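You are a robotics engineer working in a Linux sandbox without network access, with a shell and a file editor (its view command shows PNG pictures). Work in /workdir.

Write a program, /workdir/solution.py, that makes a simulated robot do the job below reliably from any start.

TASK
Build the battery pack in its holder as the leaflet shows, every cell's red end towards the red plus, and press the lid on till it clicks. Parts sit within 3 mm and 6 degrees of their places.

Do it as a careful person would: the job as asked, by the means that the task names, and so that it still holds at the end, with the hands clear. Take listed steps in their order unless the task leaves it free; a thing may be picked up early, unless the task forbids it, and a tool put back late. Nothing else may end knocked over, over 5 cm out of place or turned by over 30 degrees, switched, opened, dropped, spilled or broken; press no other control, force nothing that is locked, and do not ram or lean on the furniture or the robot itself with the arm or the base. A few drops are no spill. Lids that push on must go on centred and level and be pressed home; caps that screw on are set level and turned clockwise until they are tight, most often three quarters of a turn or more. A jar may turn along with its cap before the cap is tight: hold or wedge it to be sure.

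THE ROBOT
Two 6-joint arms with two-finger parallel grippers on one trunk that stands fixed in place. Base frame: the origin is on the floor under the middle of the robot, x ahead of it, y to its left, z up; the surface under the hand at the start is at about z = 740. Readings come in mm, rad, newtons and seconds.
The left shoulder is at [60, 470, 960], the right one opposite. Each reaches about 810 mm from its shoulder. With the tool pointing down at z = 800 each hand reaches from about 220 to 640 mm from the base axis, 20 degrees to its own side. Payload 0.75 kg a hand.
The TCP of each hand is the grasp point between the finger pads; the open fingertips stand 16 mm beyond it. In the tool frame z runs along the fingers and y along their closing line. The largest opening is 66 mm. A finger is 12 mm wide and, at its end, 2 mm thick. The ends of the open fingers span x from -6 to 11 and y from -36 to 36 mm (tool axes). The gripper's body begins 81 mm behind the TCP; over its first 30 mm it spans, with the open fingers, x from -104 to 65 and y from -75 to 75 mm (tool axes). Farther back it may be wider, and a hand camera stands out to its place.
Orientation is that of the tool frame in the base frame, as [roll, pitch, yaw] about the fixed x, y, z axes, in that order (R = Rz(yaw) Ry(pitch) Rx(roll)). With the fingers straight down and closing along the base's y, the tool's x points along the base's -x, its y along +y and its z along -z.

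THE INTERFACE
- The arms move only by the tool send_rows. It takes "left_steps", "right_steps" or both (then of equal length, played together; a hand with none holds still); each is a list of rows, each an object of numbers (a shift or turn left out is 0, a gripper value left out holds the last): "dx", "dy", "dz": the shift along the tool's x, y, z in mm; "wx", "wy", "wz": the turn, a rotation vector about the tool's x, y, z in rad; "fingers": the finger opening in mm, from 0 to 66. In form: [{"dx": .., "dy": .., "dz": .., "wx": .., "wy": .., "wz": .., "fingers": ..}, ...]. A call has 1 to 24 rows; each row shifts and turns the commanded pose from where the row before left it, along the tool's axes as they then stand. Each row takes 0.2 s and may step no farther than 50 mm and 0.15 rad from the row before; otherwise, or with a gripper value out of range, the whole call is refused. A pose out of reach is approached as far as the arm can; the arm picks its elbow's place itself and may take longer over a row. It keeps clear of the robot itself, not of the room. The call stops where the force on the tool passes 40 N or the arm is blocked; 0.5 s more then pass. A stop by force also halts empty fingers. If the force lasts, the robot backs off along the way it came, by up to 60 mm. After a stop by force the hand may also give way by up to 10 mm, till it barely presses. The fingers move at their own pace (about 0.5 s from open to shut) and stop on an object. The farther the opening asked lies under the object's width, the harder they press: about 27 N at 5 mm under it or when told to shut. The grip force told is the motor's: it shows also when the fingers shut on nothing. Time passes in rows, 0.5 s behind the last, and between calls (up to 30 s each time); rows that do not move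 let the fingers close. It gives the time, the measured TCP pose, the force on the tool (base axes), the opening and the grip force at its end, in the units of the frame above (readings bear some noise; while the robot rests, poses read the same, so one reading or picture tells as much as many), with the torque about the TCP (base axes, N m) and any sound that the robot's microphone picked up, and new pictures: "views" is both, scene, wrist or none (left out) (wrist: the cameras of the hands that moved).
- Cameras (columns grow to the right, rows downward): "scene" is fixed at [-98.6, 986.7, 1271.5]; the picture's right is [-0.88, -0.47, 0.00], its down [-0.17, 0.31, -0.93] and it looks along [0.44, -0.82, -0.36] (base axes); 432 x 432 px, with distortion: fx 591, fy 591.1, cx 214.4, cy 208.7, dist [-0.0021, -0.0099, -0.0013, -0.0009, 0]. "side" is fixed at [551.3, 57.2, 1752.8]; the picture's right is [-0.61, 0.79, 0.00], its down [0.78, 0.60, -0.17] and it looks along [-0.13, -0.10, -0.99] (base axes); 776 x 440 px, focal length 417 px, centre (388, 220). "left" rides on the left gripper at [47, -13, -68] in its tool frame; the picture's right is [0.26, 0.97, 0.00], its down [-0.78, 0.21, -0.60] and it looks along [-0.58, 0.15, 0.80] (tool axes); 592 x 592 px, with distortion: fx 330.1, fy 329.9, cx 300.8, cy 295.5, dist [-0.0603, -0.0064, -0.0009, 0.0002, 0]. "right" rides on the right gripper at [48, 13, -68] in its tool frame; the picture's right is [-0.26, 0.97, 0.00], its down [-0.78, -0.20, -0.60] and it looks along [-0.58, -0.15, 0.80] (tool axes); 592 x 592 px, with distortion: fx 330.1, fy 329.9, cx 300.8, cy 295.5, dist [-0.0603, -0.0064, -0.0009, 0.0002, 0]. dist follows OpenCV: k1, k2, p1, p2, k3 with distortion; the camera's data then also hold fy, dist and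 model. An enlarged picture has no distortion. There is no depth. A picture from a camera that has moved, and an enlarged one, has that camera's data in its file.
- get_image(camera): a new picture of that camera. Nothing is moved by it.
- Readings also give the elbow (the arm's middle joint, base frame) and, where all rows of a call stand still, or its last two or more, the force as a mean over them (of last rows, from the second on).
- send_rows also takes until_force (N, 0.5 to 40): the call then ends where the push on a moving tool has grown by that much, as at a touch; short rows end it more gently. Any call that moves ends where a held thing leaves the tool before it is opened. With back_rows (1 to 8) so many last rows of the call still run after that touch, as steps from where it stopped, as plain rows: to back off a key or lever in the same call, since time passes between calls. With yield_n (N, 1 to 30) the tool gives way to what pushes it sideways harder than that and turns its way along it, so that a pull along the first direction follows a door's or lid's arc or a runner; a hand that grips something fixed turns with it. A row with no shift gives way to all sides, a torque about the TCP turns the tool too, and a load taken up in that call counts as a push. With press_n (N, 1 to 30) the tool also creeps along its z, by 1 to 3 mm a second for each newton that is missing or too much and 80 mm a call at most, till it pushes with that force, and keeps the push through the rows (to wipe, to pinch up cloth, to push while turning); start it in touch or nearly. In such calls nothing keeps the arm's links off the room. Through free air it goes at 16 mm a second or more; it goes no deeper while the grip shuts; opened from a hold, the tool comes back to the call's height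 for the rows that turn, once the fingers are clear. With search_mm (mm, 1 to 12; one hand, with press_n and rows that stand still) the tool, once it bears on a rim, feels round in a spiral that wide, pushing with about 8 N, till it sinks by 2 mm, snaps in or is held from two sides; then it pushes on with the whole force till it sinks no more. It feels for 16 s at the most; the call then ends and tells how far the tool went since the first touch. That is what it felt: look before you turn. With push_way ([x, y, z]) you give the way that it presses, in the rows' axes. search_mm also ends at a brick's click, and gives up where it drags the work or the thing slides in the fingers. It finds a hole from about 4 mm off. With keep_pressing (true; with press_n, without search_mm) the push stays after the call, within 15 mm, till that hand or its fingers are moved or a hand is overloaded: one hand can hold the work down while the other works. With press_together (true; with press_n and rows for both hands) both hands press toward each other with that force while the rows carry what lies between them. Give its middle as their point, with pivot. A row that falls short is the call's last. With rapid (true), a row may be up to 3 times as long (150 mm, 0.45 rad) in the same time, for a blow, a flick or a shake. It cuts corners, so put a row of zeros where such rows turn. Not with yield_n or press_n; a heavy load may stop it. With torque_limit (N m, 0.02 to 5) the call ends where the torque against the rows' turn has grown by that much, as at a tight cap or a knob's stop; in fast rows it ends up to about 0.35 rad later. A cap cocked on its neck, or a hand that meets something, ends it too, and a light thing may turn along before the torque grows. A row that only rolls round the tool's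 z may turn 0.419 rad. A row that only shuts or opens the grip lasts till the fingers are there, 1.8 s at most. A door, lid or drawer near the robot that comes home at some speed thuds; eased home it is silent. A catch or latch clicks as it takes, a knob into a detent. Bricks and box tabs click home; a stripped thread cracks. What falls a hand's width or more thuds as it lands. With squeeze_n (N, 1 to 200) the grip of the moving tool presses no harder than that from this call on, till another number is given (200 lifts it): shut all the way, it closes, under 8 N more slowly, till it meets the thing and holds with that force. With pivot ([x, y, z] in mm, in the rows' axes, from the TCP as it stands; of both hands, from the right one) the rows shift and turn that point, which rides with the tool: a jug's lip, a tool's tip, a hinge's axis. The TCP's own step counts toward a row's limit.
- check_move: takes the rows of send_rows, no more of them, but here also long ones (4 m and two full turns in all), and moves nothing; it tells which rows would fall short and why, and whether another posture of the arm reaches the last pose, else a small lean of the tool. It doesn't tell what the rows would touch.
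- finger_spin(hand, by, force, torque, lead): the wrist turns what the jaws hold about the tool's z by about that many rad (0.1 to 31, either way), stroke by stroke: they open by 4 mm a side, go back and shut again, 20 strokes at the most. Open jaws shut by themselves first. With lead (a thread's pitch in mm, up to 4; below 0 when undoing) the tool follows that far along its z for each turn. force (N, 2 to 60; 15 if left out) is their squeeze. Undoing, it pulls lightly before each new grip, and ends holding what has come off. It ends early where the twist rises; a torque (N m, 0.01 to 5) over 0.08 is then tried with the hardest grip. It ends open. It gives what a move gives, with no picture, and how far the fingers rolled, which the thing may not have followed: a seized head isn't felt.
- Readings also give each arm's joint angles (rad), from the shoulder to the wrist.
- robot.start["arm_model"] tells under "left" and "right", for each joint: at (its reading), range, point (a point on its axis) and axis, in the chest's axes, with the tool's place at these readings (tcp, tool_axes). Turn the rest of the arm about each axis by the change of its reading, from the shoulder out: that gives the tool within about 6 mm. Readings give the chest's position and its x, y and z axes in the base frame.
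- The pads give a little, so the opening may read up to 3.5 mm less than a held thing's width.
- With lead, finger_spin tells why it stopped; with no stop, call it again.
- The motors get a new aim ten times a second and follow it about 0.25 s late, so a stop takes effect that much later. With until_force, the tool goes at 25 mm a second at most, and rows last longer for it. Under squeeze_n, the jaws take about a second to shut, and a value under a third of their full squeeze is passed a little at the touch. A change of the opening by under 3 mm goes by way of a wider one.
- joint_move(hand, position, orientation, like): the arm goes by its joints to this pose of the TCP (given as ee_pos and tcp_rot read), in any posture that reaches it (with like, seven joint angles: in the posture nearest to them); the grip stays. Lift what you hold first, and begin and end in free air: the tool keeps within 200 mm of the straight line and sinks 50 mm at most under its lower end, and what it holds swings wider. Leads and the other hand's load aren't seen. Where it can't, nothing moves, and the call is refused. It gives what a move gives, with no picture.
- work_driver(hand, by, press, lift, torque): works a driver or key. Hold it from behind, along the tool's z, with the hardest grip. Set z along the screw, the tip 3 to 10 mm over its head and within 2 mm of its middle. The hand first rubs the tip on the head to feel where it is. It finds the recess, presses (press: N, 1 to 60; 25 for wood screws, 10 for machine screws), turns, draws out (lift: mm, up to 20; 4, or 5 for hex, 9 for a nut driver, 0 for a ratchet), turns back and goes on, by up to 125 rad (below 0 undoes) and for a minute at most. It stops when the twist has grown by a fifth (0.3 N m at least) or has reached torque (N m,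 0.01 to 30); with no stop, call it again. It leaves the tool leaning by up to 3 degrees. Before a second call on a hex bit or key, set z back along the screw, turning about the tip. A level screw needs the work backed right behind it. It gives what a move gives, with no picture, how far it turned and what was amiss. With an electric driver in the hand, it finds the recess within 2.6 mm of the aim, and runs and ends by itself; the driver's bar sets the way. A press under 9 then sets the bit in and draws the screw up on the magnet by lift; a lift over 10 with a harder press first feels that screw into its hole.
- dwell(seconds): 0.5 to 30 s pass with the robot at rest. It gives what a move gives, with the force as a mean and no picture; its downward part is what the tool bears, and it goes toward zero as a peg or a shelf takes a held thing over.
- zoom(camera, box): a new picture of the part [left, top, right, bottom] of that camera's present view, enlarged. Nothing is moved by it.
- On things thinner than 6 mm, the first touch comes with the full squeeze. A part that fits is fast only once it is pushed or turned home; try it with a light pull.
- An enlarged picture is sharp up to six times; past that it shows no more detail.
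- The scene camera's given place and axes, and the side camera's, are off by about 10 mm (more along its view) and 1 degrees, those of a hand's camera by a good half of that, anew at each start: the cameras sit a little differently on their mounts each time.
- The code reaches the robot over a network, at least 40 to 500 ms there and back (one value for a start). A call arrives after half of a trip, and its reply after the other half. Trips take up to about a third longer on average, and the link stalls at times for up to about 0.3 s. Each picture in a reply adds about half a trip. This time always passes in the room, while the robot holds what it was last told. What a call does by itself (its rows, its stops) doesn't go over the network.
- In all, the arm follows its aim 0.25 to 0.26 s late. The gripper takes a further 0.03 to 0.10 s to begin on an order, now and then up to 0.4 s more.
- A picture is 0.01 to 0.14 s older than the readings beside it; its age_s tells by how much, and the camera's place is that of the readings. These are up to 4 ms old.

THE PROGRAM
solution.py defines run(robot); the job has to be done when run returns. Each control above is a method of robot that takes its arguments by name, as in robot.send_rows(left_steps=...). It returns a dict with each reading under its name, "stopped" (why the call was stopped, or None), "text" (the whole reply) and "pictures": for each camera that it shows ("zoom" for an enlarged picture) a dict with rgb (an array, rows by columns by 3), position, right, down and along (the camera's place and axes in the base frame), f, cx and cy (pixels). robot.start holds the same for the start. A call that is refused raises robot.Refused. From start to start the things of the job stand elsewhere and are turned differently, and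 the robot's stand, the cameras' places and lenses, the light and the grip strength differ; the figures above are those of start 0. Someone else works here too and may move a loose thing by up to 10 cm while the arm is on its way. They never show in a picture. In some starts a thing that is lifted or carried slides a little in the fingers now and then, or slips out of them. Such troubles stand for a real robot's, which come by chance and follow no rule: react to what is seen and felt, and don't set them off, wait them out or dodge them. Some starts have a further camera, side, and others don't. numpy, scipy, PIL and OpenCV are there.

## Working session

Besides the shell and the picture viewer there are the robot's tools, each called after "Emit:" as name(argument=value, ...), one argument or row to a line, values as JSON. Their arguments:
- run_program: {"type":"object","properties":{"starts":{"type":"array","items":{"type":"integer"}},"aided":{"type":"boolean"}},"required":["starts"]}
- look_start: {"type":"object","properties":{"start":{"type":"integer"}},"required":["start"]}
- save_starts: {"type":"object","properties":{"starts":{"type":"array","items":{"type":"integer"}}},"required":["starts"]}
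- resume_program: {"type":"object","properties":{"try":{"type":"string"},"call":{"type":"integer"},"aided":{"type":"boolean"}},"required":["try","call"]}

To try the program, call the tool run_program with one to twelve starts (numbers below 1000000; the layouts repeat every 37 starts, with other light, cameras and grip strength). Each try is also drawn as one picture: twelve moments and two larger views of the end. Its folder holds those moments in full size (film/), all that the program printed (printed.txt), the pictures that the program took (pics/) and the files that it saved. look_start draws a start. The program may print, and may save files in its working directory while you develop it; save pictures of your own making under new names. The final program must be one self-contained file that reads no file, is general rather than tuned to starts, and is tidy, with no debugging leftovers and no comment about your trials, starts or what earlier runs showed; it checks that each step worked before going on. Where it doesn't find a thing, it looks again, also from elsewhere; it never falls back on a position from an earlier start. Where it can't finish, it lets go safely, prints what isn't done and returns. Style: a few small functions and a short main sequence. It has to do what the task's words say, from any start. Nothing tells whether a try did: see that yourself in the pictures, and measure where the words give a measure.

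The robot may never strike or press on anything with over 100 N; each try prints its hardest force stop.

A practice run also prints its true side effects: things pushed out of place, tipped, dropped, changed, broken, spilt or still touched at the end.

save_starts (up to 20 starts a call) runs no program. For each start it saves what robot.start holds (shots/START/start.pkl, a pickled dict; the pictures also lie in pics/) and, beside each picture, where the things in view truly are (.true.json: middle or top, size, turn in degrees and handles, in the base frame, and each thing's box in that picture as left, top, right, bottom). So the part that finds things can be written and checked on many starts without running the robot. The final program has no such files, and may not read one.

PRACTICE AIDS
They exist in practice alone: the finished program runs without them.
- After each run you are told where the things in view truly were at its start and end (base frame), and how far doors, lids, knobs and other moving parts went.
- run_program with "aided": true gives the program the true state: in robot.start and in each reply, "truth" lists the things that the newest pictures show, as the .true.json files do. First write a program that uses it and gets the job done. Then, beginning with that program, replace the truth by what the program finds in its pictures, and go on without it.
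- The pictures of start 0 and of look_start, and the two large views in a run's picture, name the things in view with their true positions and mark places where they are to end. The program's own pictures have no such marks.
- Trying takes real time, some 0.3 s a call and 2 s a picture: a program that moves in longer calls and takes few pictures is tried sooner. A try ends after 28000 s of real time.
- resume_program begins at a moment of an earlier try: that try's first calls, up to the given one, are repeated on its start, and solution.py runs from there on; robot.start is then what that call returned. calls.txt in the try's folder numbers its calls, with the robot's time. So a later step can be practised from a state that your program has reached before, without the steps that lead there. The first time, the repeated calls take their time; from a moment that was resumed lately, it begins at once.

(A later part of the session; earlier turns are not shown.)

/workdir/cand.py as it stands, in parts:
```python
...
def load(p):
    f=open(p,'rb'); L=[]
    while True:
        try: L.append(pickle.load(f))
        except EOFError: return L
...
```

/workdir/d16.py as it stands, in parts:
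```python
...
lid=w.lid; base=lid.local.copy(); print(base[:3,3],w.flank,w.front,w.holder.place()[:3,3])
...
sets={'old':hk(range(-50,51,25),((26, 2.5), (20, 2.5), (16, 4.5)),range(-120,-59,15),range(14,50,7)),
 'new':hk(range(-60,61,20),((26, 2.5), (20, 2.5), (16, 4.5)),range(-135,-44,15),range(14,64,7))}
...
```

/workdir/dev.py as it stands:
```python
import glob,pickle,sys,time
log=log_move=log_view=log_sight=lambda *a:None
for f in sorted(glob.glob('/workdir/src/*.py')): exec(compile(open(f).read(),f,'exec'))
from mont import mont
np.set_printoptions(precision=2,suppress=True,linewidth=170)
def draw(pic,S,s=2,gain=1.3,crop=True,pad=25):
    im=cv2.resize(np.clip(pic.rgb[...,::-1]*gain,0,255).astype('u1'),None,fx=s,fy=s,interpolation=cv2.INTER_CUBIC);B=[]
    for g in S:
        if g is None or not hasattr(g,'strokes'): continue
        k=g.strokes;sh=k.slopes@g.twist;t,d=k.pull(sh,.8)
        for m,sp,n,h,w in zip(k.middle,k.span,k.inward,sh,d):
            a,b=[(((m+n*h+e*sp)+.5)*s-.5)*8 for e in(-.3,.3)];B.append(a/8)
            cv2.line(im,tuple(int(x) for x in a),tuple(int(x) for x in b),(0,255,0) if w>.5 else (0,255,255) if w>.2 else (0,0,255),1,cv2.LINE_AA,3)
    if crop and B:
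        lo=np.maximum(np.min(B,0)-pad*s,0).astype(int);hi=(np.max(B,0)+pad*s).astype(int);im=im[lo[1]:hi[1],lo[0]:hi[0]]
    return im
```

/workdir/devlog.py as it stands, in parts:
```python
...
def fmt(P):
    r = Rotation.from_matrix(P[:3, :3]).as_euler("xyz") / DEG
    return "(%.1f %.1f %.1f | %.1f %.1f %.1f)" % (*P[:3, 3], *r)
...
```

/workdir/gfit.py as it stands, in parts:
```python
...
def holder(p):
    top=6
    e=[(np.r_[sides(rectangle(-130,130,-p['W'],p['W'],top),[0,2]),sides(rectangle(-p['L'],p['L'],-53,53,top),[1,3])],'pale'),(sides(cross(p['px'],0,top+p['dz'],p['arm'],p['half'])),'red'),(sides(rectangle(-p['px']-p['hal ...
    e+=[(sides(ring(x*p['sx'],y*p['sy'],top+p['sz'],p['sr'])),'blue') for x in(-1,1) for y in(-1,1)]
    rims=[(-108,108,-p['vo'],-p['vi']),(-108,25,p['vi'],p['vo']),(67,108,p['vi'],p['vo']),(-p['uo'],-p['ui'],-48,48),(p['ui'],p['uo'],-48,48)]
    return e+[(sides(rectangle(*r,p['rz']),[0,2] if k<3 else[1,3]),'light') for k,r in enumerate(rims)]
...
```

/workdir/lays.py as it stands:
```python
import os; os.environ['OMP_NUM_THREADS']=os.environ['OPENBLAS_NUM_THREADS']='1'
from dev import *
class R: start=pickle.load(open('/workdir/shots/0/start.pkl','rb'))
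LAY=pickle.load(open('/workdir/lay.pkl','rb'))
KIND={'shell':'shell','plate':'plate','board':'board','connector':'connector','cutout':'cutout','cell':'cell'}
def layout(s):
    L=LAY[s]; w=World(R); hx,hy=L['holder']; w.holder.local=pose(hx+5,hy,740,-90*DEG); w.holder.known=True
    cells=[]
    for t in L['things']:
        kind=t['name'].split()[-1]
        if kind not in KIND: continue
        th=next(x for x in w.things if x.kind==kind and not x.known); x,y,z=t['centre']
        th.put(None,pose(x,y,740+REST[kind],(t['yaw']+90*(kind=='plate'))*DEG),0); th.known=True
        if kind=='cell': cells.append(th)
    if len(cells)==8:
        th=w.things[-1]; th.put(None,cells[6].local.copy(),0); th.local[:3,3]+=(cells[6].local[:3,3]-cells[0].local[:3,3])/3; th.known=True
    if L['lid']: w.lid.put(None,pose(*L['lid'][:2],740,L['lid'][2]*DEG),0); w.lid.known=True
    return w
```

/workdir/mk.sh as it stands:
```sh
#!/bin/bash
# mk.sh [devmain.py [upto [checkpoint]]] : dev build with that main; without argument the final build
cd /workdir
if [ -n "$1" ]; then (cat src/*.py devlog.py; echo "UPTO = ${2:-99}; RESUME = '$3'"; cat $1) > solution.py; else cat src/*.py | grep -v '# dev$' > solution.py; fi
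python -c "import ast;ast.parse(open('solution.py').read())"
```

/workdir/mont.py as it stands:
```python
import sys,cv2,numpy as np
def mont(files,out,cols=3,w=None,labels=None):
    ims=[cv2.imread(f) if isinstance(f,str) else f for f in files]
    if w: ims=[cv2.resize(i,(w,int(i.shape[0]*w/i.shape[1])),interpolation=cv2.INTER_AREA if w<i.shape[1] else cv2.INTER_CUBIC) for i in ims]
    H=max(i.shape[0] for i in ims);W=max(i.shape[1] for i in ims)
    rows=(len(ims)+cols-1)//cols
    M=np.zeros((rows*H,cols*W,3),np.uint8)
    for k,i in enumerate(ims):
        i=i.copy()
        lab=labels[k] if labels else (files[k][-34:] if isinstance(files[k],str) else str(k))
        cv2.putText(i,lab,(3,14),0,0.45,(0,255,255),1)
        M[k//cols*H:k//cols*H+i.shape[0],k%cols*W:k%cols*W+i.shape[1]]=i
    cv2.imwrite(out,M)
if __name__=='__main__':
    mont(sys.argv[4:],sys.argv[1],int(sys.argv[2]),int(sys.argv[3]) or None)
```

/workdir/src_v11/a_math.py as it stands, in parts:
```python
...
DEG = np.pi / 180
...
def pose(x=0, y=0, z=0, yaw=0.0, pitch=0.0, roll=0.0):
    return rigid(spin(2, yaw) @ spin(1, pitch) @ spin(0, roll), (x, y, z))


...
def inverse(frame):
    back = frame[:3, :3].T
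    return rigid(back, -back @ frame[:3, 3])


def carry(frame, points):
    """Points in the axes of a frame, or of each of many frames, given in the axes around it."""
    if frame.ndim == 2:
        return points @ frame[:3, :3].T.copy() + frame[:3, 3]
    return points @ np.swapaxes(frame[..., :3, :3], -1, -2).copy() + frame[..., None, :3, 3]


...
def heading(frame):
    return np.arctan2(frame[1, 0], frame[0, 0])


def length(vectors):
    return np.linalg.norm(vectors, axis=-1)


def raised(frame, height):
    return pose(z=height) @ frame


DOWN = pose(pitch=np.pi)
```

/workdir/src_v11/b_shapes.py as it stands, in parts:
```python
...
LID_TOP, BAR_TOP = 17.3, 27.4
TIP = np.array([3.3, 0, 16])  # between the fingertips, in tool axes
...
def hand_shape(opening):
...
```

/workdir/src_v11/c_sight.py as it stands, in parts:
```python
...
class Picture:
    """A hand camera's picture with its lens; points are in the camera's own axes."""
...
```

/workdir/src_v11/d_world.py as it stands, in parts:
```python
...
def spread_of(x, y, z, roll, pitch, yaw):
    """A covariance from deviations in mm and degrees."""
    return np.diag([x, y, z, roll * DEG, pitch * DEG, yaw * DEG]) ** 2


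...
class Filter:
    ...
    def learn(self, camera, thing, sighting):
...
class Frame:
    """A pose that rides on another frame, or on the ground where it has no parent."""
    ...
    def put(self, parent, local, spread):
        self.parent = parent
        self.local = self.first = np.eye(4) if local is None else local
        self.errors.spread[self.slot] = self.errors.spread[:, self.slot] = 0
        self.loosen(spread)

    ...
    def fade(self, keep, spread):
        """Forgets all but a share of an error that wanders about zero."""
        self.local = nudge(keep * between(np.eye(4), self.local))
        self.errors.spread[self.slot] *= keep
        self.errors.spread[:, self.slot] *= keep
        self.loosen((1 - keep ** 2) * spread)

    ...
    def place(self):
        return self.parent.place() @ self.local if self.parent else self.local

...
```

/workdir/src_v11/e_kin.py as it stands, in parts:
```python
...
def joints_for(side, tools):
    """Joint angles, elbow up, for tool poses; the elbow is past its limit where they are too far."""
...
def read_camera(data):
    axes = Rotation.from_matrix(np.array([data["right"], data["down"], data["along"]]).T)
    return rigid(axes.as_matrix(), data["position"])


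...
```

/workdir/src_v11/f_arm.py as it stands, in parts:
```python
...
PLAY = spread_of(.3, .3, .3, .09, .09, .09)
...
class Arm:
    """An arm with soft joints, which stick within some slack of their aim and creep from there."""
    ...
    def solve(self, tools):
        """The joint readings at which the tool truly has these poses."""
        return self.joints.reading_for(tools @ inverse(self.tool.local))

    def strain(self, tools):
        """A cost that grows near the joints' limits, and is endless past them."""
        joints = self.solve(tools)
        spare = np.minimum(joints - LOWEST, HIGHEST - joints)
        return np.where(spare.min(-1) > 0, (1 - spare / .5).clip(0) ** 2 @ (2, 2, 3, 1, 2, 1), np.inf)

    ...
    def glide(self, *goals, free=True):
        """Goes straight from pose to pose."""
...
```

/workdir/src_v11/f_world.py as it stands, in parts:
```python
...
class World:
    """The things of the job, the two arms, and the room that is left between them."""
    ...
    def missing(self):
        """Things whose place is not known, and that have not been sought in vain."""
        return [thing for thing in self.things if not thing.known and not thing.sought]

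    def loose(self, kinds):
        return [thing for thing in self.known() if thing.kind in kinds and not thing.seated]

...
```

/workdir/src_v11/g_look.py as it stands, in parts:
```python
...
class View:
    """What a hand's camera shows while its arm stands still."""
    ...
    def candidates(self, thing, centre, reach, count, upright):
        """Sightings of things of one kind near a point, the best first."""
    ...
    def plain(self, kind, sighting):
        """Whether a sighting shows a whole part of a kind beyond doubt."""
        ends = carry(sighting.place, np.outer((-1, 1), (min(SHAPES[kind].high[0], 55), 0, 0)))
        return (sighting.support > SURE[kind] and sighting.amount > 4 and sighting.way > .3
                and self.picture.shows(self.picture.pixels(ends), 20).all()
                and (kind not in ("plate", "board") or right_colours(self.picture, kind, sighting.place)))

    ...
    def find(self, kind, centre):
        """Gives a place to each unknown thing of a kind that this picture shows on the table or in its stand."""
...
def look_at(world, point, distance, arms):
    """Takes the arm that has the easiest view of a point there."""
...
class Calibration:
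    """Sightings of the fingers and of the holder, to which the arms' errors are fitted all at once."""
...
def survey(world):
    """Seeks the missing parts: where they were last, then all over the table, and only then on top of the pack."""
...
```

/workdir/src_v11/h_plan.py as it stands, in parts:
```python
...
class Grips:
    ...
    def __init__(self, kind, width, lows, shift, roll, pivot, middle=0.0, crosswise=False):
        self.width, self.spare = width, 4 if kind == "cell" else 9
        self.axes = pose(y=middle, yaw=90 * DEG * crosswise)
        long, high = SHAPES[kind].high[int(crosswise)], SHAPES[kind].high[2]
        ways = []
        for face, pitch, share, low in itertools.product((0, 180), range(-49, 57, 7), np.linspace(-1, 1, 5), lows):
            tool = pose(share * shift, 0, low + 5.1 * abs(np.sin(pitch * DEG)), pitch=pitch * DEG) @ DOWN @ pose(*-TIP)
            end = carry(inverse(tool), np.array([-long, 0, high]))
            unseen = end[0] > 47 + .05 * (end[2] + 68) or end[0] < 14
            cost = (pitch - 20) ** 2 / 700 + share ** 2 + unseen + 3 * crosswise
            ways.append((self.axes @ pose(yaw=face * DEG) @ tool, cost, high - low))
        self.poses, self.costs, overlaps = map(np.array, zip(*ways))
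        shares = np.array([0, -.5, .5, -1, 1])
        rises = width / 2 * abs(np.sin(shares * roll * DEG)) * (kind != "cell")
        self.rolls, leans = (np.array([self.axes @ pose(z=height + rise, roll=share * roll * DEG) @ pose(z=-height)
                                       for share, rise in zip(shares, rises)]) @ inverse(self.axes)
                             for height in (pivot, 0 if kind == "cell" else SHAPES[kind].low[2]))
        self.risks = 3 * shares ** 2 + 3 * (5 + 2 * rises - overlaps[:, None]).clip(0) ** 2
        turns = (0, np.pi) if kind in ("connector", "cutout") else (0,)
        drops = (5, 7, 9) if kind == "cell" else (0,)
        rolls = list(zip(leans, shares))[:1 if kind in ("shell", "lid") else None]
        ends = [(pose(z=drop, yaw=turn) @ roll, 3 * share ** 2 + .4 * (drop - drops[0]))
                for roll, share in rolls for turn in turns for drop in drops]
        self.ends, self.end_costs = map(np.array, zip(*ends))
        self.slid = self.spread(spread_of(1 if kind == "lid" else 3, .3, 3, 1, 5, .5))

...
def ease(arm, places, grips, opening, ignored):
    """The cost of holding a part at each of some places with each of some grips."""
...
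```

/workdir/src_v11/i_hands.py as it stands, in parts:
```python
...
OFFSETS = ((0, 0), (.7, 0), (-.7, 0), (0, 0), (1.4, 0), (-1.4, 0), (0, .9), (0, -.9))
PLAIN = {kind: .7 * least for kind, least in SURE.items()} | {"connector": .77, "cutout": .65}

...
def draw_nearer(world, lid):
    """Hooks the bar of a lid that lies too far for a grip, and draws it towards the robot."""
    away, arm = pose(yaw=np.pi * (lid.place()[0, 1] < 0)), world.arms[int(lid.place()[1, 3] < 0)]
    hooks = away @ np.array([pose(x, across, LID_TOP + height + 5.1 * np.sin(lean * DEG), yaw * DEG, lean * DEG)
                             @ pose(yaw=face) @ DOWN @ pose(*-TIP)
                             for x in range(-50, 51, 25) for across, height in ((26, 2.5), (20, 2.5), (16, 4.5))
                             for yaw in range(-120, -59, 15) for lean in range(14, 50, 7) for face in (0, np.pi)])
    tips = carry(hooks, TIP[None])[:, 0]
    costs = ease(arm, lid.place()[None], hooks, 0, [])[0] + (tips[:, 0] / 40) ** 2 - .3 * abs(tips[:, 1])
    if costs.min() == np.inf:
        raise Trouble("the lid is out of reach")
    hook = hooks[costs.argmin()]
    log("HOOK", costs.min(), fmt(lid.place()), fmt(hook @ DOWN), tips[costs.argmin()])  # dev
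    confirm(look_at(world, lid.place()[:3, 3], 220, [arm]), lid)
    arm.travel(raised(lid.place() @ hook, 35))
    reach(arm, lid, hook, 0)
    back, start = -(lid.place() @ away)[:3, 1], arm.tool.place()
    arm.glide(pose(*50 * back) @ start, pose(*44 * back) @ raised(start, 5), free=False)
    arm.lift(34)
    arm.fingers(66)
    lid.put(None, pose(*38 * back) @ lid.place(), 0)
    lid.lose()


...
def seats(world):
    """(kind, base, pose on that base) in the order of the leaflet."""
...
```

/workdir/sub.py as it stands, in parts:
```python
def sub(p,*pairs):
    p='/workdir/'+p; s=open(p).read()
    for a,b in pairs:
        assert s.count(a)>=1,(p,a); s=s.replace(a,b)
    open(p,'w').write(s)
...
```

View /workdir/tmp/m.png

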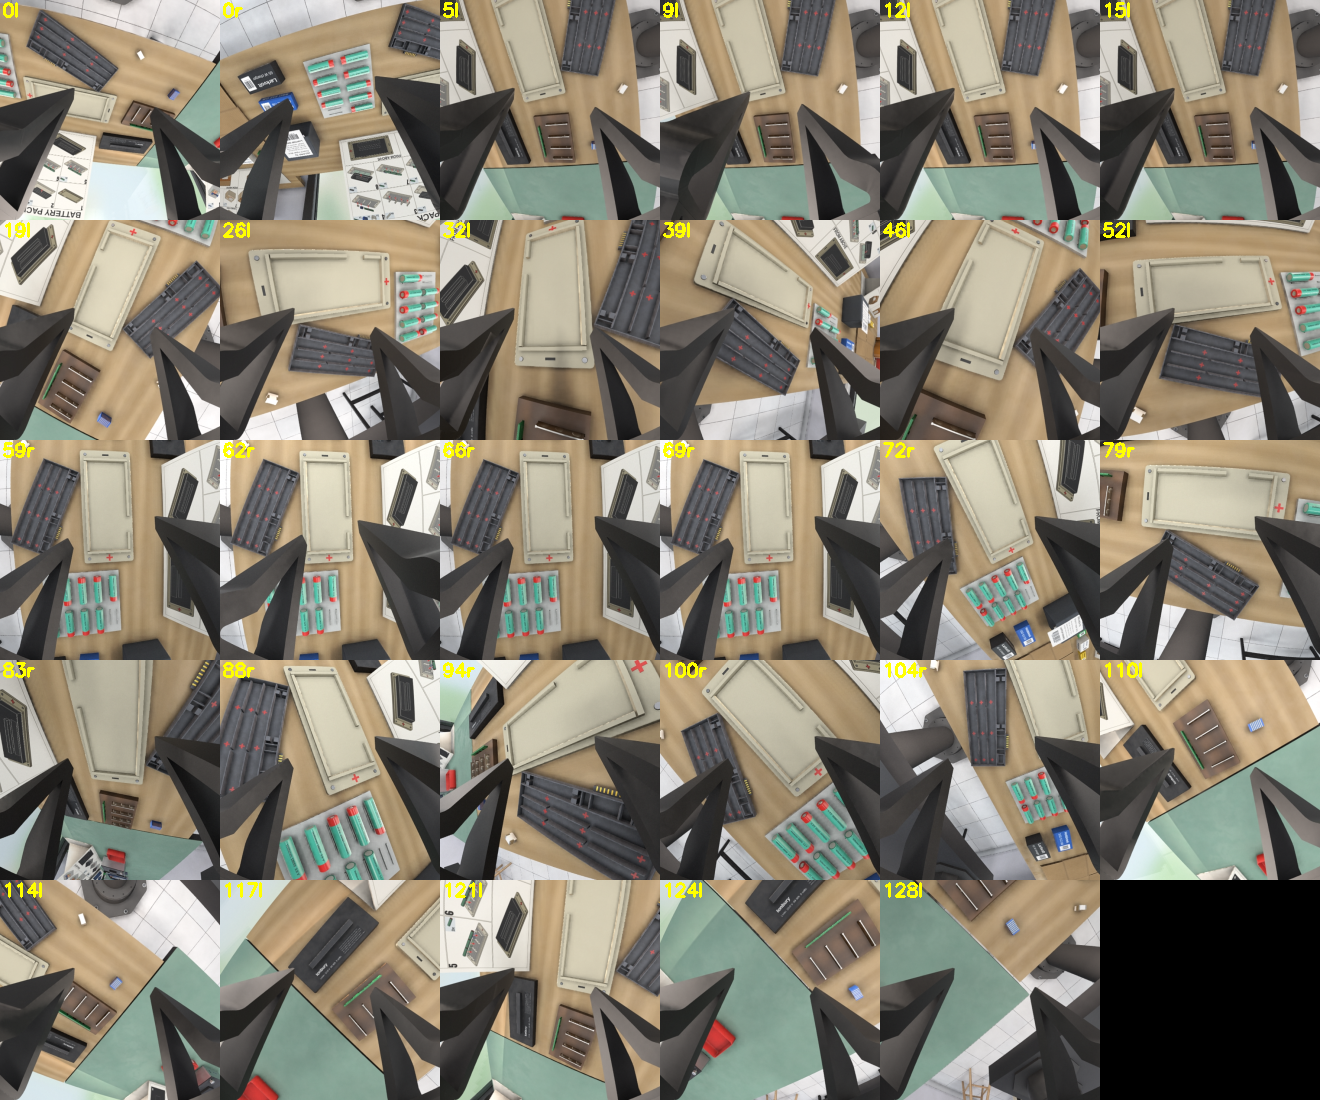

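```bash
cd /workdir; cat d15.py; cat > d17.py <<'E'
from lays import *
import json,sys
s=292
for n,side in ((110,'left'),(114,'left'),(117,'left'),(121,'left'),(124,'left')):
    f=f'runs/034_start{s}/pics/{n}_{side}'; j=json.load(open(f+'.json')); j['rgb']=cv2.imread(f+'.png')[...,::-1].copy()
    w=layout(33); arm=w.arms[0]
    for t in w.things[1:]: t.known=False
    v=View.__new__(View); v.arm,v.world,v.picture=arm,w,Picture(j)
    v.camera=Frame(w.errors,None,read_camera(j),spread_of(4,4,4,2,2,2)); v.covers=lambda t:[]
    C=read_camera(j); ray=C[:3,:3]@(0,-.37,.93); spot=C[:3,3]+ray*(740-C[2,3])/ray[2]
    for g in v.candidates(w.lid,spot,270,3,spread_of(0,0,.7,.5,.5,0)):
        P=C@g.place; print(n,spot.round(),P[:3,3].round(),round(heading(P)/DEG),round(g.support,2),round(g.amount),round(g.way,2),v.plain('lid',g))
E
python d17.py; ls runs/034_start292/pics | sort -n | awk 'NR%2==0' | sed -n 28,44p | tr '\n' ' '
```

```text
from lays import *
import dev,json
fm=lambda P:np.r_[P[:3,3],Rotation.from_matrix(P[:3,:3]).as_euler('xyz')/DEG].round(1)
dev.fmt=fm
def scene(run,n,side,count,c):
    w=layout(int(run.split('start')[1])%37); w.holder.local=pose(c[0]-3.3,c[1],740,-90*DEG)
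    for k,(kind,base,local) in enumerate(seats(w)):
        if k<8+count: t=w.loose([kind])[0]; t.put(base,local,0); t.seated=True
    for t in w.loose(['cell']): t.known=False
    f=f'runs/{run}/pics/{n}_{side}'; d=json.load(open(f+'.json')); d['rgb']=cv2.imread(f+'.png')[...,::-1]
    arm=w.arms[side=='right']; v=View.__new__(View); v.arm,v.world,v.camera,v.picture=arm,w,arm.camera,Picture(d)
    arm.joints.read=joints_for(arm.side,read_camera(d)@inverse(arm.mount)); w.errors.spread[:]=0
    best=max((Sighting(v.picture,w.shell.shape,v.seen(w.shell.place()@pose(x,y)),spread_of(8,8,8,3,3,3),v.covers(w.shell)) for x in range(-24,25,12) for y in range(-24,25,12)),key=lambda g:g.support)
    w.holder.local=v.camera.place()@best.place@inverse(w.shell.local); G=pose(c[0]-3.3,c[1],740,-90*DEG)@inverse(w.holder.local)
    arm.joints.parent.local=G@arm.joints.parent.local; w.holder.local=G@w.holder.local
    w.errors.spread[arm.camera.slot,arm.camera.slot]=spread_of(.5,.5,.5,.2,.2,.2)
    print(n,'shell %.2f'%best.support); return w,v
def show(v,t,g,ok):
    if ok or g.support>.5:
        ax=np.outer((-1,1),(32.4,0,0)); e=carry(g.place,ax); out=[]
        for o in v.world.known():
            if o.kind=='cell' and o is not t:
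                th=carry(v.seen(o.place()),ax); d=(th*e[:,2:]/th[:,2:]-e); out.append((length(d).max(),(d@g.place[:3,:3]).round(1).tolist()))
        print('  ',ok,'%.2f/%.0f'%(g.support,g.amount),round(getattr(g,'way',9),1),fm(v.camera.place()@g.place),min(out)[1] if out else '')
dev.log_sight=show
if __name__=='__main__':
  for n,count in ((748,3),(752,3),(1025,8),(1028,8),(1032,8)):
    w,v=scene('033_start229',n,'left',count,(509,39)); th=w.things[-1]; th.lose(); v.find_fallen(th)
    if not th.known: th.put(None,pose(516,-32,772,-90*DEG),spread_of(2,2,4,4,4,1)); th.known=True
    print('  track',v.track(th,.75*SURE['cell'],MOVED))
110 [523. 178. 740.] [560. 262. 735.] 86 0.34 82 0.1 False
110 [523. 178. 740.] [493. 431. 741.] 90 0.22 76 0.22 False
110 [523. 178. 740.] [711.  73. 741.] -114 0.11 68 0.22 False
114 [357. 178. 740.] [408. -76. 740.] 68 0.68 36 0.21 False
114 [357. 178. 740.] [597. 111. 742.] -174 0.2 70 0.09 False
114 [357. 178. 740.] [443. 429. 739.] -97 0.19 62 0.01 False
117 [727. 176. 740.] [717. 186. 737.] -88 0.95 88 0.81 True
117 [727. 176. 740.] [495. 207. 741.] 175 0.22 86 0.17 False
117 [727. 176. 740.] [722. 408. 739.] 88 0.15 78 0.01 False
121 [636. -19. 740.] [711. 188. 730.] -88 0.68 63 0.73 False
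121 [636. -19. 740.] [837. 142. 740.] -161 0.26 51 0.18 False
121 [636. -19. 740.] [770. -36. 738.] -140 0.12 70 0.43 False
124 [658. 311. 740.] [715. 215. 739.] -88 0.71 47 0.61 False
124 [658. 311. 740.] [680. 571. 741.] -74 0.26 63 0.31 False
124 [658. 311. 740.] [389. 330. 744.] 168 0.14 72 0.09 False
117_left.png 121_left.png 124_left.png 128_left.png 131_left.png 136_right.png 140_right.png 153_right.png 157_right.png 160_right.png 178_right.png 185_left.png 200_left.png 203_left.png 206_left.png 217_left.png 230_left.png 
```

```bash
cd /workdir; python - <<'E'
from lays import *
import json
print([j['range'] for j in R.start['arm_model']['left']['joints']] if 'joints' in R.start['arm_model']['left'] else str(R.start['arm_model']['left'])[:900])
exec(open('d16.py').read().split('arm=w.arms[0]')[0])
arm=w.arms[0]
for k in range(5):
  for o in (-.09,.09):
    arm.joints.offset=np.eye(6)[k]*o; out=[]
    for n,(P,H) in sets.items():
        away=pose(yaw=np.pi*(lid.place()[0,1]<0)); H=away@H; tips=carry(H,TIP[None])[:,0]
        c=ease(arm,lid.place()[None],H,0,[])[0]+(tips[:,0]/40)**2-.3*abs(tips[:,1]); r=np.isfinite(arm.strain(lid.place()@H)).sum()
        out.append('%s reach %d ok %d c %.1f %s %s'%(n,r,np.isfinite(c).sum(),c.min(),P[c.argmin()][:4],arm.solve(lid.place()@H[c.argmin()]).round(2)))
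    print(k,o,' | '.join(out))
E
```

```text
{'at': [0.93934, 0.46216, 0.0, 1.01107, -0.00035, 1.6825, 0.93864], 'range': [[-3.05433, 3.05433], [-1.81514, 1.22173], [0.0, 0.0], [0.03491, 3.10669], [-3.05433, 3.05433], [-1.8326, 2.19911], [-3.05433, 3.05433]], 'point': [[60.0, 470.0, -48.0], [60.0, 470.0, 0.0], [60.0, 470.0, 0.0], [170.4, 319.0, 242.0], [287.9, 158.3, 261.5], [346.6, 78.0, 271.2], [345.8, 79.2, 166.5]], 'axis': [[0.0, 0.0, -1.0], [0.8072, 0.5903, 0.0], [0.0, 0.0, 0.0], [0.8072, 0.5903, 0.0], [-0.5874, 0.8034, -0.0975], [0.8072, 0.5903, 0.0004], [0.008, -0.0116, 0.9999]], 'slides': [False, False, False, False, False, False, False], 'tcp': [345.1, 80.3, 71.5], 'tool_axes': [[-1.0, -0.0001, 0.0072], [0.0, 0.9999, 0.0116], [-0.0072, 0.0116, -0.9999]]}
[724.47 183.95 740.  ] -118.97824056020642 100 [559. -60. 740.]
0 -0.09 old reach 41 ok 40 c -2.5 (-25, (26, 2.5), -105, 49) [ 0.48  1.18  0.77 -0.31  0.35  0.38] | new reach 105 ok 69 c -2.3 (-40, (26, 2.5), -105, 49) [ 0.46  1.15  0.84 -0.29  0.32  0.35]
0 0.09 old reach 41 ok 40 c -2.5 (-25, (26, 2.5), -105, 49) [ 0.3   1.18  0.77 -0.31  0.35  0.38] | new reach 105 ok 69 c -2.3 (-40, (26, 2.5), -105, 49) [ 0.28  1.15  0.84 -0.29  0.32  0.35]
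1 -0.09 old reach 2 ok 2 c 19.4 (-50, (16, 4.5), -105, 49) [ 0.36  1.18  0.96 -0.32  0.25  0.39] | new reach 4 ok 2 c 22.8 (-60, (16, 4.5), -120, 49) [ 0.27  1.17  0.96  0.64  0.31 -0.78]
1 0.09 old reach 83 ok 82 c -3.3 (-25, (26, 2.5), -105, 49) [ 0.39  1.09  0.77 -0.31  0.35  0.38] | new reach 256 ok 156 c -3.2 (-20, (26, 2.5), -105, 49) [ 0.4   1.1   0.75 -0.32  0.37  0.39]
2 -0.09 old reach 41 ok 40 c -3.1 (-25, (26, 2.5), -105, 49) [ 0.39  1.18  0.86 -0.31  0.35  0.38] | new reach 105 ok 69 c -2.8 (-40, (26, 2.5), -105, 49) [ 0.37  1.15  0.93 -0.29  0.32  0.35]
2 0.09 old reach 41 ok 40 c -1.7 (-25, (26, 2.5), -105, 49) [ 0.39  1.18  0.68 -0.31  0.35  0.38] | new reach 105 ok 69 c -1.7 (-40, (26, 2.5), -105, 49) [ 0.37  1.15  0.75 -0.29  0.32  0.35]
3 -0.09 old reach 41 ok 40 c -2.5 (-25, (26, 2.5), -105, 49) [ 0.39  1.18  0.77 -0.22  0.35  0.38] | new reach 105 ok 69 c -2.3 (-40, (26, 2.5), -105, 49) [ 0.37  1.15  0.84 -0.2   0.32  0.35]
3 0.09 old reach 41 ok 40 c -2.5 (-25, (26, 2.5), -105, 49) [ 0.39  1.18  0.77 -0.4   0.35  0.38] | new reach 105 ok 69 c -2.3 (-40, (26, 2.5), -105, 49) [ 0.37  1.15  0.84 -0.38  0.32  0.35]
4 -0.09 old reach 43 ok 42 c -3.1 (-25, (26, 2.5), -105, 49) [ 0.39  1.18  0.77 -0.31  0.44  0.38] | new reach 168 ok 85 c -3.0 (-40, (26, 2.5), -105, 49) [ 0.37  1.15  0.84 -0.29  0.41  0.35]
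4 0.09 old reach 23 ok 22 c -1.8 (-25, (26, 2.5), -105, 49) [ 0.39  1.18  0.77 -0.31  0.26  0.38] | new reach 71 ok 43 c -1.2 (-60, (26, 2.5), -90, 49) [ 0.41  1.17  0.8  -0.73  0.38  0.96]
```

```bash
cd /workdir; cat > e2.py <<'E'
from sub import sub
sub('src/i_hands.py',
('''    """Hooks the bar of a lid that lies too far for a grip, and draws it towards the robot."""
''','''    """Draws a lid that lies too far for a grip towards the robot: from behind its bar, or else by bearing on it."""
'''),
('''                             for x in range(-50, 51, 25) for across, height in ((26, 2.5), (20, 2.5), (16, 4.5))
''','''                             for x in range(-50, 51, 25) for across, height in HOOKS
'''),
('''(tips[:, 0] / 40) ** 2 - .3 * abs(tips[:, 1])
''','''(tips[:, 0] / 40) ** 2 - .4 * across
'''),
('''    tips = carry(hooks, TIP[None])[:, 0]
    costs = ease(arm, lid.place()[None], hooks, 0, [])[0] + (tips[:, 0] / 40) ** 2 - .4 * across
''','''    along, across, _ = carry(away @ hooks, TIP[None])[:, 0].T
    costs = ease(arm, lid.place()[None], hooks, 0, [])[0] + (along / 40) ** 2 - .4 * across
'''),
('''fmt(hook @ DOWN), tips[costs.argmin()])''','''fmt(hook @ DOWN), along[costs.argmin()], across[costs.argmin()], arm.joints.offset)'''),
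('''    back, start = -(lid.place() @ away)[:3, 1], arm.tool.place()
    arm.glide(pose(*50 * back) @ start, pose(*44 * back) @ raised(start, 5), free=False)
''','''    back, start = -(lid.place() @ away)[:3, 1], arm.tool.place()
    bearing = raised(start, -11 * (across[costs.argmin()] < 0))
    arm.glide(bearing, pose(*50 * back) @ bearing, pose(*44 * back) @ raised(start, 5), free=False)
'''),
('''PLAIN = {''','''# Where the fingertips may draw on the lid: how far behind its middle, and how high over its top.
HOOKS = ((26, 2.5), (20, 2.5), (16, 4.5), (-24, 2.5), (-36, 2.5))
PLAIN = {'''))
sub('src/h_plan.py',
('''            cost = (pitch - 20) ** 2 / 700 + share ** 2 + unseen + 3 * crosswise
''','''            cost = (pitch - 20) ** 2 / 700 + share ** 2 + unseen + 3 * crosswise + .15 * (low - min(lows))
'''))
E
python e2.py; cat m3.py; cat > m4.py <<'E'

def run(robot):
    world = World(robot)
    try:
        calibration = Calibration(world)
        calibration.learn(world.arms[0])
        for thing in world.things[1:]:
            thing.sought = thing is not world.lid
        world.arms[1].parked = True
        middle = world.holder.place()[:3, 3]
        for spot in ((170, 240), (110, 380), (260, 290)):
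            if not world.lid.known:
                look_at(world, middle + (*spot, 0), 320, world.arms[:1]).find("lid", middle + (*spot, 0))
        global HOOKS
        HOOKS = HOOKS[3:]
        for k in range(2):
            print("lid", fmt(world.lid.place()), world.arms[0].joints.offset)
            draw_nearer(world, world.lid)
            spot = world.lid.place()[:3, 3]
            look_at(world, spot, 260, world.arms[:1]).find("lid", spot)
        print("lid", world.lid.known, fmt(world.lid.place()))
    except Exception as e:
        import traceback; print(traceback.format_exc())
E
head -30 devlog.py; grep -n "def hand_points" -A12 src/b_shapes.py
```

```text
def run(robot):
    robot = Spy(robot); done = 0
    try:
        if RESUME:
            world = restore(robot, RESUME); done = sum(t.seated for t in world.things); Dev.calls = int(RESUME.split("ck")[-1][:-4])
        else:
            world = World(robot)
            calibration = Calibration(world)
            for arm in world.arms: calibration.learn(arm)
            survey(world)
            checkpoint(world, "surveyed"); report(world)
        for k, (kind, base, local) in enumerate(seats(world)):
            if done <= k < UPTO:
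                install(world, kind, base, local)
                checkpoint(world, kind)
        if UPTO > 17:
            log("INSPECT")
            inspect(world)
            install(world, "lid", world.shell, pose(z=7)); checkpoint(world, "lid")
    except Exception: print(traceback.format_exc()[-300:]); log(traceback.format_exc())
    try: finish(world)
    except Exception: log(traceback.format_exc())
    report(world); print("seated", sum(t.seated for t in world.things), "calls", Dev.calls)

# ---------------------------------------------------------------- dev only
import pickle, time, os, traceback, sys
np.set_printoptions(precision=2, suppress=True, linewidth=200)
class Dev: things = []; calls = 0; t = 0.0; out = None; truth = {}; views = []; t0 = time.time(); base = 0
def log(*a):
    if Dev.out is None: Dev.out = open("log.txt", "a")
    print(f"[{Dev.calls}]", *[round(x, 2) if isinstance(x, float) else x for x in a], file=Dev.out, flush=True)
def fmt(P):
    r = Rotation.from_matrix(P[:3, :3]).as_euler("xyz") / DEG
    return "(%.1f %.1f %.1f | %.1f %.1f %.1f)" % (*P[:3, 3], *r)
def log_move(arm, start, goal, tag, way, moving, free, miss=""):
    r = arm.reply; I = lambda v: " ".join("%d" % round(1e3 * x) for x in v)
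    log(" " + tag, arm.name[0], "t%.0f" % r["t"], "miss", I(arm.joints.read - goal), "| lag", I(arm.joints.read - arm.aim), "| F", np.round(r[arm.name + "_force"]), "step", I(goal - start), miss)
    with open("moves.pkl", "ab") as f:
        pickle.dump(dict(n=Dev.calls, arm=arm.name, tag=tag, way=way, moving=moving, free=free, start=start, goal=goal, read=arm.joints.read, aim=arm.aim, t=r["t"], F=r[arm.name + "_force"], M=r[arm.name + "_moment"], held=arm.held and arm.held.kind), f)
def log_view(view):
    view.n = Dev.calls
    cv2.imwrite(f"v{view.n}.png", Dev.last["rgb"][..., ::-1]); pickle.dump({k: v for k, v in Dev.last.items() if k != "rgb"}, open(f"v{view.n}.pkl", "wb"))
    log("view", view.arm.name, "tool", fmt(view.arm.tool.place()), "open", view.arm.opening)
    with open("truth.pkl", "ab") as f: pickle.dump((view.n, Dev.things), f)
def log_sight(view, thing, g, ok):
    kind = thing if isinstance(thing, str) else getattr(thing, "kind", "hand")
    P = view.camera.place() @ g.place
    d = between(thing.place(), P) / [1, 1, 1, DEG, DEG, DEG] if getattr(thing, "known", kind == "hand") else ""
    log("  see" if ok else "  NOT", kind, "%.2f/%.0f" % (g.support, g.amount), "way %.1f" % getattr(g, "way", 9), fmt(P), d)
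    if ok and getattr(thing, "parent", None) is view.arm.tool and view.arm.held is thing: log_truth(view, thing)
    L = []
    if hasattr(g, "strokes"):
        k = g.strokes; sh = k.slopes @ g.twist; t, w = k.pull(sh, .8)
143:def hand_points(opening):
144-    """Points on the fingers, the cameras and the rail, which must stay clear of things."""
145-    fingers = [finger_section(side, opening, rise)[1::2] for side in (1, -1) for rise in RISES]
146-    body = [(x, y, z) for x, z, half in ((-104, -94, 22), (-80, -88, 22), (65, -56, 30), (45, -56, 30),
147-                                         (70, -85, 30), (-25, -81, 75), (30, -81, 75), (-45, -200, 45), (45, -200, 45))
148-            for y in np.linspace(-half, half, 5)]
149-    return np.concatenate(fingers + [body])
150-
151-
152-SHAPES = {"holder": holder_shape(), "shell": shell_shape(), "plate": plate_shape(),
153-          "board": brick_shape(110, 3, 18, "green"), "connector": connector_shape(),
154-          "cutout": brick_shape(20.35, 10.35, 17, "white"), "cell": cell_shape(), "lid": lid_shape()}
```

```bash
cd /workdir; sed -i 's/^    world = World(robot)$/    robot = Spy(robot); world = World(robot)/' m4.py; echo '    raise SystemError("end of the drag test")' >> m4.py; ./mk.sh m4.py; python - <<'E'
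from lays import *
import dev
exec(open('d16.py').read().split('arm=w.arms[0]')[0])
dev.fmt=lambda P:''
dev.log=lambda *a:print(a[1],a[4:6]) if a[0]=='HOOK' else None
class X(Exception):pass
def la(*a): raise X
dev.look_at=la
for o,dx in ((0,0),(-.09,0),(-.12,0),(0,40),(0,70)):
    w.arms[0].joints.offset=np.eye(6)[1]*o; lid.local=pose(dx)@base
    try: draw_nearer(w,lid)
    except X: pass
    except Trouble as e: print(e)
E
```

```text
[724.47 183.95 740.  ] -118.97824056020642 100 [559. -60. 740.]
-5.118446799553665 (np.float64(-24.999999999999993), np.float64(26.000000000000007))
12.493025265369148 (np.float64(-25.000000000000004), np.float64(-24.0))
12.764930760928081 (np.float64(-25.000000000000004), np.float64(-24.0))
14.105402253905662 (np.float64(-25.000000000000007), np.float64(-23.999999999999986))
20.781502180384734 (np.float64(-50.00000000000001), np.float64(-35.999999999999986))
```

Emit:
run_program(
  starts=[292,218],
  aided=true,
)

```text
start 292: the program crashed; ended at 177 s after 76 calls; force stops 0; side effects: none; picture: runs/038_start292/film.png
truly, at the start (base frame, mm): grey pack shell middle [409.0, -61.0, 746.0], turned -114.0 degrees; nickel contact plate middle [549.0, 278.0, 755.0], turned -95.0 degrees; nickel contact plate middle [546.0, 238.0, 755.0], turned -95.0 degrees; nickel contact plate middle [542.0, 198.0, 755.0], turned -95.0 degrees; nickel contact plate middle [538.0, 158.0, 755.0], turned -95.0 degrees; green guard board middle [598.0, 213.0, 755.0], turned -95.0 degrees; blue pack connector middle [440.0, 249.0, 749.0], turned -8.0 degrees; white thermal cutout middle [357.0, 99.0, 748.0], turned 50.0 degrees; lithium cell middle [407.0, -266.0, 755.0], turned -89.0 degrees; lithium cell middle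 [408.0, -350.0, 755.0], turned 91.0 degrees; lithium cell middle [445.0, -266.0, 755.0], turned -89.0 degrees; lithium cell middle [446.0, -350.0, 755.0], turned -89.0 degrees; lithium cell middle [483.0, -265.0, 755.0], turned 91.0 degrees; lithium cell middle [484.0, -349.0, 755.0], turned -89.0 degrees; lithium cell middle [521.0, -265.0, 755.0], turned 91.0 degrees; lithium cell middle [522.0, -349.0, 755.0], turned -89.0 degrees
truly, at the end (base frame, mm): grey pack shell middle [409.0, -61.0, 746.0], turned -114.0 degrees; nickel contact plate middle [545.0, 277.0, 755.0], turned -94.0 degrees; nickel contact plate middle [542.0, 237.0, 755.0], turned -94.0 degrees; nickel contact plate middle [539.0, 197.0, 755.0], turned -94.0 degrees; nickel contact plate middle [537.0, 157.0, 755.0], turned -93.0 degrees; green guard board middle [595.0, 213.0, 755.0], turned -94.0 degrees; blue pack connector middle [440.0, 249.0, 749.0], turned -8.0 degrees; white thermal cutout middle [357.0, 99.0, 748.0], turned 50.0 degrees; lithium cell middle [407.0, -266.0, 755.0], turned -89.0 degrees; lithium cell middle [408.0, -350.0, 755.0], turned 91.0 degrees; lithium cell middle [445.0, -266.0, 755.0], turned -89.0 degrees; lithium cell middle [446.0, -350.0, 755.0], turned -89.0 degrees; lithium cell middle [483.0, -265.0, 755.0], turned 91.0 degrees; lithium cell middle [484.0, -349.0, 755.0], turned -89.0 degrees; lithium cell middle [521.0, -265.0, 755.0], turned 91.0 degrees; lithium cell middle [522.0, -349.0, 755.0], turned -89.0 degrees
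lid (731.9 197.7 740.1 | -0.7 0.0 -88.4) [ 0.    0.01 -0.01 -0.06 -0.01  0.01]
lid (697.4 198.8 740.2 | -0.5 -0.1 -84.5) [ 0.    0.01 -0.01 -0.06 -0.01  0.01]
lid True (669.5 193.9 740.2 | -0.6 -0.1 -87.9)
Traceback (most recent call last):
  File "solution.py", line 1867, in run
    raise SystemError("end of the drag test")
SystemError: end of the drag test

start 218: the program crashed; ended at 145 s after 78 calls; force stops 0; side effects: none; picture: runs/038_start218/film.png
truly, at the start (base frame, mm): grey pack shell middle [409.0, -61.0, 746.0], turned -114.0 degrees; nickel contact plate middle [549.0, 278.0, 755.0], turned -95.0 degrees; nickel contact plate middle [546.0, 238.0, 755.0], turned -95.0 degrees; nickel contact plate middle [542.0, 198.0, 755.0], turned -95.0 degrees; nickel contact plate middle [538.0, 158.0, 755.0], turned -95.0 degrees; green guard board middle [598.0, 213.0, 755.0], turned -95.0 degrees; blue pack connector middle [440.0, 249.0, 749.0], turned -8.0 degrees; white thermal cutout middle [357.0, 99.0, 748.0], turned 50.0 degrees; lithium cell middle [407.0, -266.0, 755.0], turned -89.0 degrees; lithium cell middle [408.0, -350.0, 755.0], turned 91.0 degrees; lithium cell middle [445.0, -266.0, 755.0], turned -89.0 degrees; lithium cell middle [446.0, -350.0, 755.0], turned -89.0 degrees; lithium cell middle [483.0, -265.0, 755.0], turned 91.0 degrees; lithium cell middle [484.0, -349.0, 755.0], turned -89.0 degrees; lithium cell middle [521.0, -265.0, 755.0], turned 91.0 degrees; lithium cell middle [522.0, -349.0, 755.0], turned -89.0 degrees
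truly, at the end (base frame, mm): grey pack shell middle [409.0, -61.0, 746.0], turned -114.0 degrees; nickel contact plate middle [545.0, 277.0, 755.0], turned -94.0 degrees; nickel contact plate middle [542.0, 237.0, 755.0], turned -94.0 degrees; nickel contact plate middle [539.0, 197.0, 755.0], turned -94.0 degrees; nickel contact plate middle [537.0, 157.0, 755.0], turned -94.0 degrees; green guard board middle [596.0, 213.0, 755.0], turned -94.0 degrees; blue pack connector middle [440.0, 249.0, 749.0], turned -8.0 degrees; white thermal cutout middle [357.0, 99.0, 748.0], turned 50.0 degrees; lithium cell middle [407.0, -266.0, 755.0], turned -89.0 degrees; lithium cell middle [408.0, -350.0, 755.0], turned 91.0 degrees; lithium cell middle [445.0, -266.0, 755.0], turned -89.0 degrees; lithium cell middle [446.0, -350.0, 755.0], turned -89.0 degrees; lithium cell middle [483.0, -265.0, 755.0], turned 91.0 degrees; lithium cell middle [484.0, -349.0, 755.0], turned -89.0 degrees; lithium cell middle [521.0, -265.0, 755.0], turned 91.0 degrees; lithium cell middle [522.0, -349.0, 755.0], turned -89.0 degrees
lid (731.3 197.9 740.3 | -0.4 0.0 -88.4) [ 0.    0.   -0.   -0.06 -0.01  0.01]
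lid (698.7 199.5 740.4 | -0.4 -0.1 -84.4) [ 0.    0.01 -0.01 -0.06 -0.01  0.01]
lid True (670.2 193.8 740.1 | -0.3 -0.1 -88.1)
Traceback (most recent call last):
  File "solution.py", line 1867, in run
    raise SystemError("end of the drag test")
SystemError: end of the drag test
```

```bash
cd /workdir; cat > d18.py <<'E'
from lays import *
import dev,json,re
run='runs/034_start292'
F=sorted(glob.glob(run+'/pics/*_[lr]*t.json'),key=lambda f:int(re.search(r'pics/(\d+)',f)[1]))
def ld(f):
    d=json.load(open(f)); d['rgb']=cv2.imread(f[:-4]+'png')[...,::-1].copy(); return d
w=World(R); Q=[f for f in F if int(re.search(r'pics/(\d+)',f)[1])>0]
fm=lambda P:np.r_[P[:3,3],Rotation.from_matrix(P[:3,:3]).as_euler('xyz')/DEG].round(1)
dev.fmt=fm
def init(s,arm):
    f=Q.pop(0); d=ld(f); s.n=f.split('/')[-1]; assert arm.name in s.n,(arm.name,f)
    read=joints_for(arm.side,read_camera(d)@inverse(arm.mount)); arm.tool.fade(np.exp(-length(read-arm.joints.read)/.8),PLAY); arm.joints.read=read
    s.arm,s.world,s.camera,s.picture=arm,w,arm.camera,Picture(d)
View.__init__=init
def fingers(a,o): a.opening=o; a.tool.shape=hand_shape(float(o))
Arm.fingers=fingers; Arm.travel=lambda a,g:None
la=dev.look_at
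dev.look_at=lambda w,p,d,arms:la(w,p,d,arms) if len(arms)==1 else View(w.arms['right' in Q[0]])
def show(v,t,g,ok):
    if getattr(t,'kind',t)=='lid' and (ok or g.support>.6): print(v.n,ok,'%.2f/%.0f way %.2f'%(g.support,g.amount,g.way),fm(v.camera.place()@g.place))
dev.log_sight=show
c=Calibration(w)
for a in w.arms: c.learn(a)
print(Q[0],fm(w.holder.place()),[a.joints.offset for a in w.arms])
survey(w); print(Q[0],fm(w.lid.place()),w.flank,[t.kind for t in w.missing()])
E
time timeout 200 python d18.py
```

```text
Traceback (most recent call last):
  File "/workdir/d18.py", line 23, in <module>
    for a in w.arms: c.learn(a)
                     ~~~~~~~^^^
  File "/workdir/src/g_look.py", line 276, in learn
    if view := look_from(arm, tools[(cost - 2.5 * apart.clip(None, .6 * len(visited))).argmin()]):
               ~~~~~~~~~^^^^^^^^^^^^^^^^^^^^^^^^^^^^^^^^^^^^^^^^^^^^^^^^^^^^^^^^^^^^^^^^^^^^^^^^^
  File "/workdir/src/g_look.py", line 161, in look_from
    return View(arm)
  File "/workdir/d18.py", line 11, in init
    f=Q.pop(0); d=ld(f); s.n=f.split('/')[-1]; assert arm.name in s.n,(arm.name,f)
                                                      ^^^^^^^^^^^^^^^
AssertionError: ('left', 'runs/034_start292/pics/059_right.json')

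real	0m11.048s
user	0m11.002s
sys	0m0.112s
```

Emit:
save_starts(
  starts=[292],
)

```text
shots/292: start.pkl, pics/000_scene.true.json, pics/000_right.true.json, pics/000_left.true.json, pics/000_side.true.json
```

```bash
cd /workdir; sed -i "s#^w=World(R);#R.start=pickle.load(open('shots/292/start.pkl','rb')); w=World(R);#" d18.py; time timeout 200 python d18.py
```

```text
runs/034_start292/pics/104_right.json [555.1 -62.8 740.    0.   -0.  -90.5] [array([ 0.03,  0.01, -0.01, -0.06, -0.01,  0.01]), array([-0.01, -0.01, -0.  ,  0.02,  0.02, -0.03])]
117_left.json True 0.96/84 way 0.81 [727.2 180.7 741.   -0.8  -0.  -89.7]
runs/034_start292/pics/140_right.json [727.4 180.9 740.3  -0.6  -0.  -89.8] -120.30527669668038 []
real	0m34.830s
user	0m35.385s
sys	0m0.556s
```

```bash
cd /workdir; cat >> d18.py <<'E'
for k,(kind,base,local) in enumerate(seats(w)):
    t=w.loose([kind])[0]; t.put(base,local,0); t.seated=True
lid=w.lid; arm=w.arms[0]; base=lid.local.copy()
P=list(itertools.product(range(-50,51,25),HOOKS,range(-120,-59,15),range(14,50,7),(0,np.pi)))
H=pose(yaw=np.pi*(lid.place()[0,1]<0))@np.array([pose(x, a[0], LID_TOP + a[1] + 5.1 * np.sin(lean * DEG), yaw * DEG, lean * DEG)@ pose(yaw=face) @ DOWN @ pose(*-TIP) for x,a,yaw,lean,face in P])
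old=np.array([p[1][0]>0 for p in P])
print(fm(arm.joints.parent.place()),w.flank,w.front)
for dx,dz in ((0,0),(5,0),(10,0),(15,0),(0,-4),(0,-8)):
    lid.local=pose(dx,0,dz)@base
    c=ease(arm,lid.place()[None],H,0,[])[0]; r=np.isfinite(arm.strain(lid.place()@H))
    print(dx,dz,'old reach',r[old].sum(),'ok',np.isfinite(c[old]).sum(),'new reach',r[~old].sum(),'ok',np.isfinite(c[~old]).sum())
E
timeout 200 python d18.py | tail -7; FROM=0 timeout 100 python mock2.py 2 1 | cut -c1-400
```

```text
[ 3.6  0.6 -0.5  0.1 -0.2 -0. ] -120.30527669668038 100
0 0 old reach 27 ok 27 new reach 146 ok 142
5 0 old reach 16 ok 16 new reach 133 ok 129
10 0 old reach 7 ok 7 new reach 115 ok 113
15 0 old reach 3 ok 3 new reach 106 ok 103
0 -4 old reach 24 ok 24 new reach 142 ok 138
0 -8 old reach 20 ok 10 new reach 141 ok 122
2 (559,40) sh4l 1l 2l 5l 7l* 1r bo4l co9l (e9) cu21l* cu7r 7r* 2l 10r* 4l 8r 8r* 3l 9r* 4l 8r 8r* 2l 11r* 4l 11r* 3r li24l* (e10) <77,3,4> li4l calls 735 over 0.03
1 (559,44) sh14l* sh5l 0l 2l 5l 7l* 2r bo4l co9l cu13l* cu7r 8r* 2l 10r* 4l 10r 9r* 3l 10r* 4l 10r* 3r 10r* 3l 14r* 4l 18r* 3r li5l <153,0,0> calls 781 over 0.00
```

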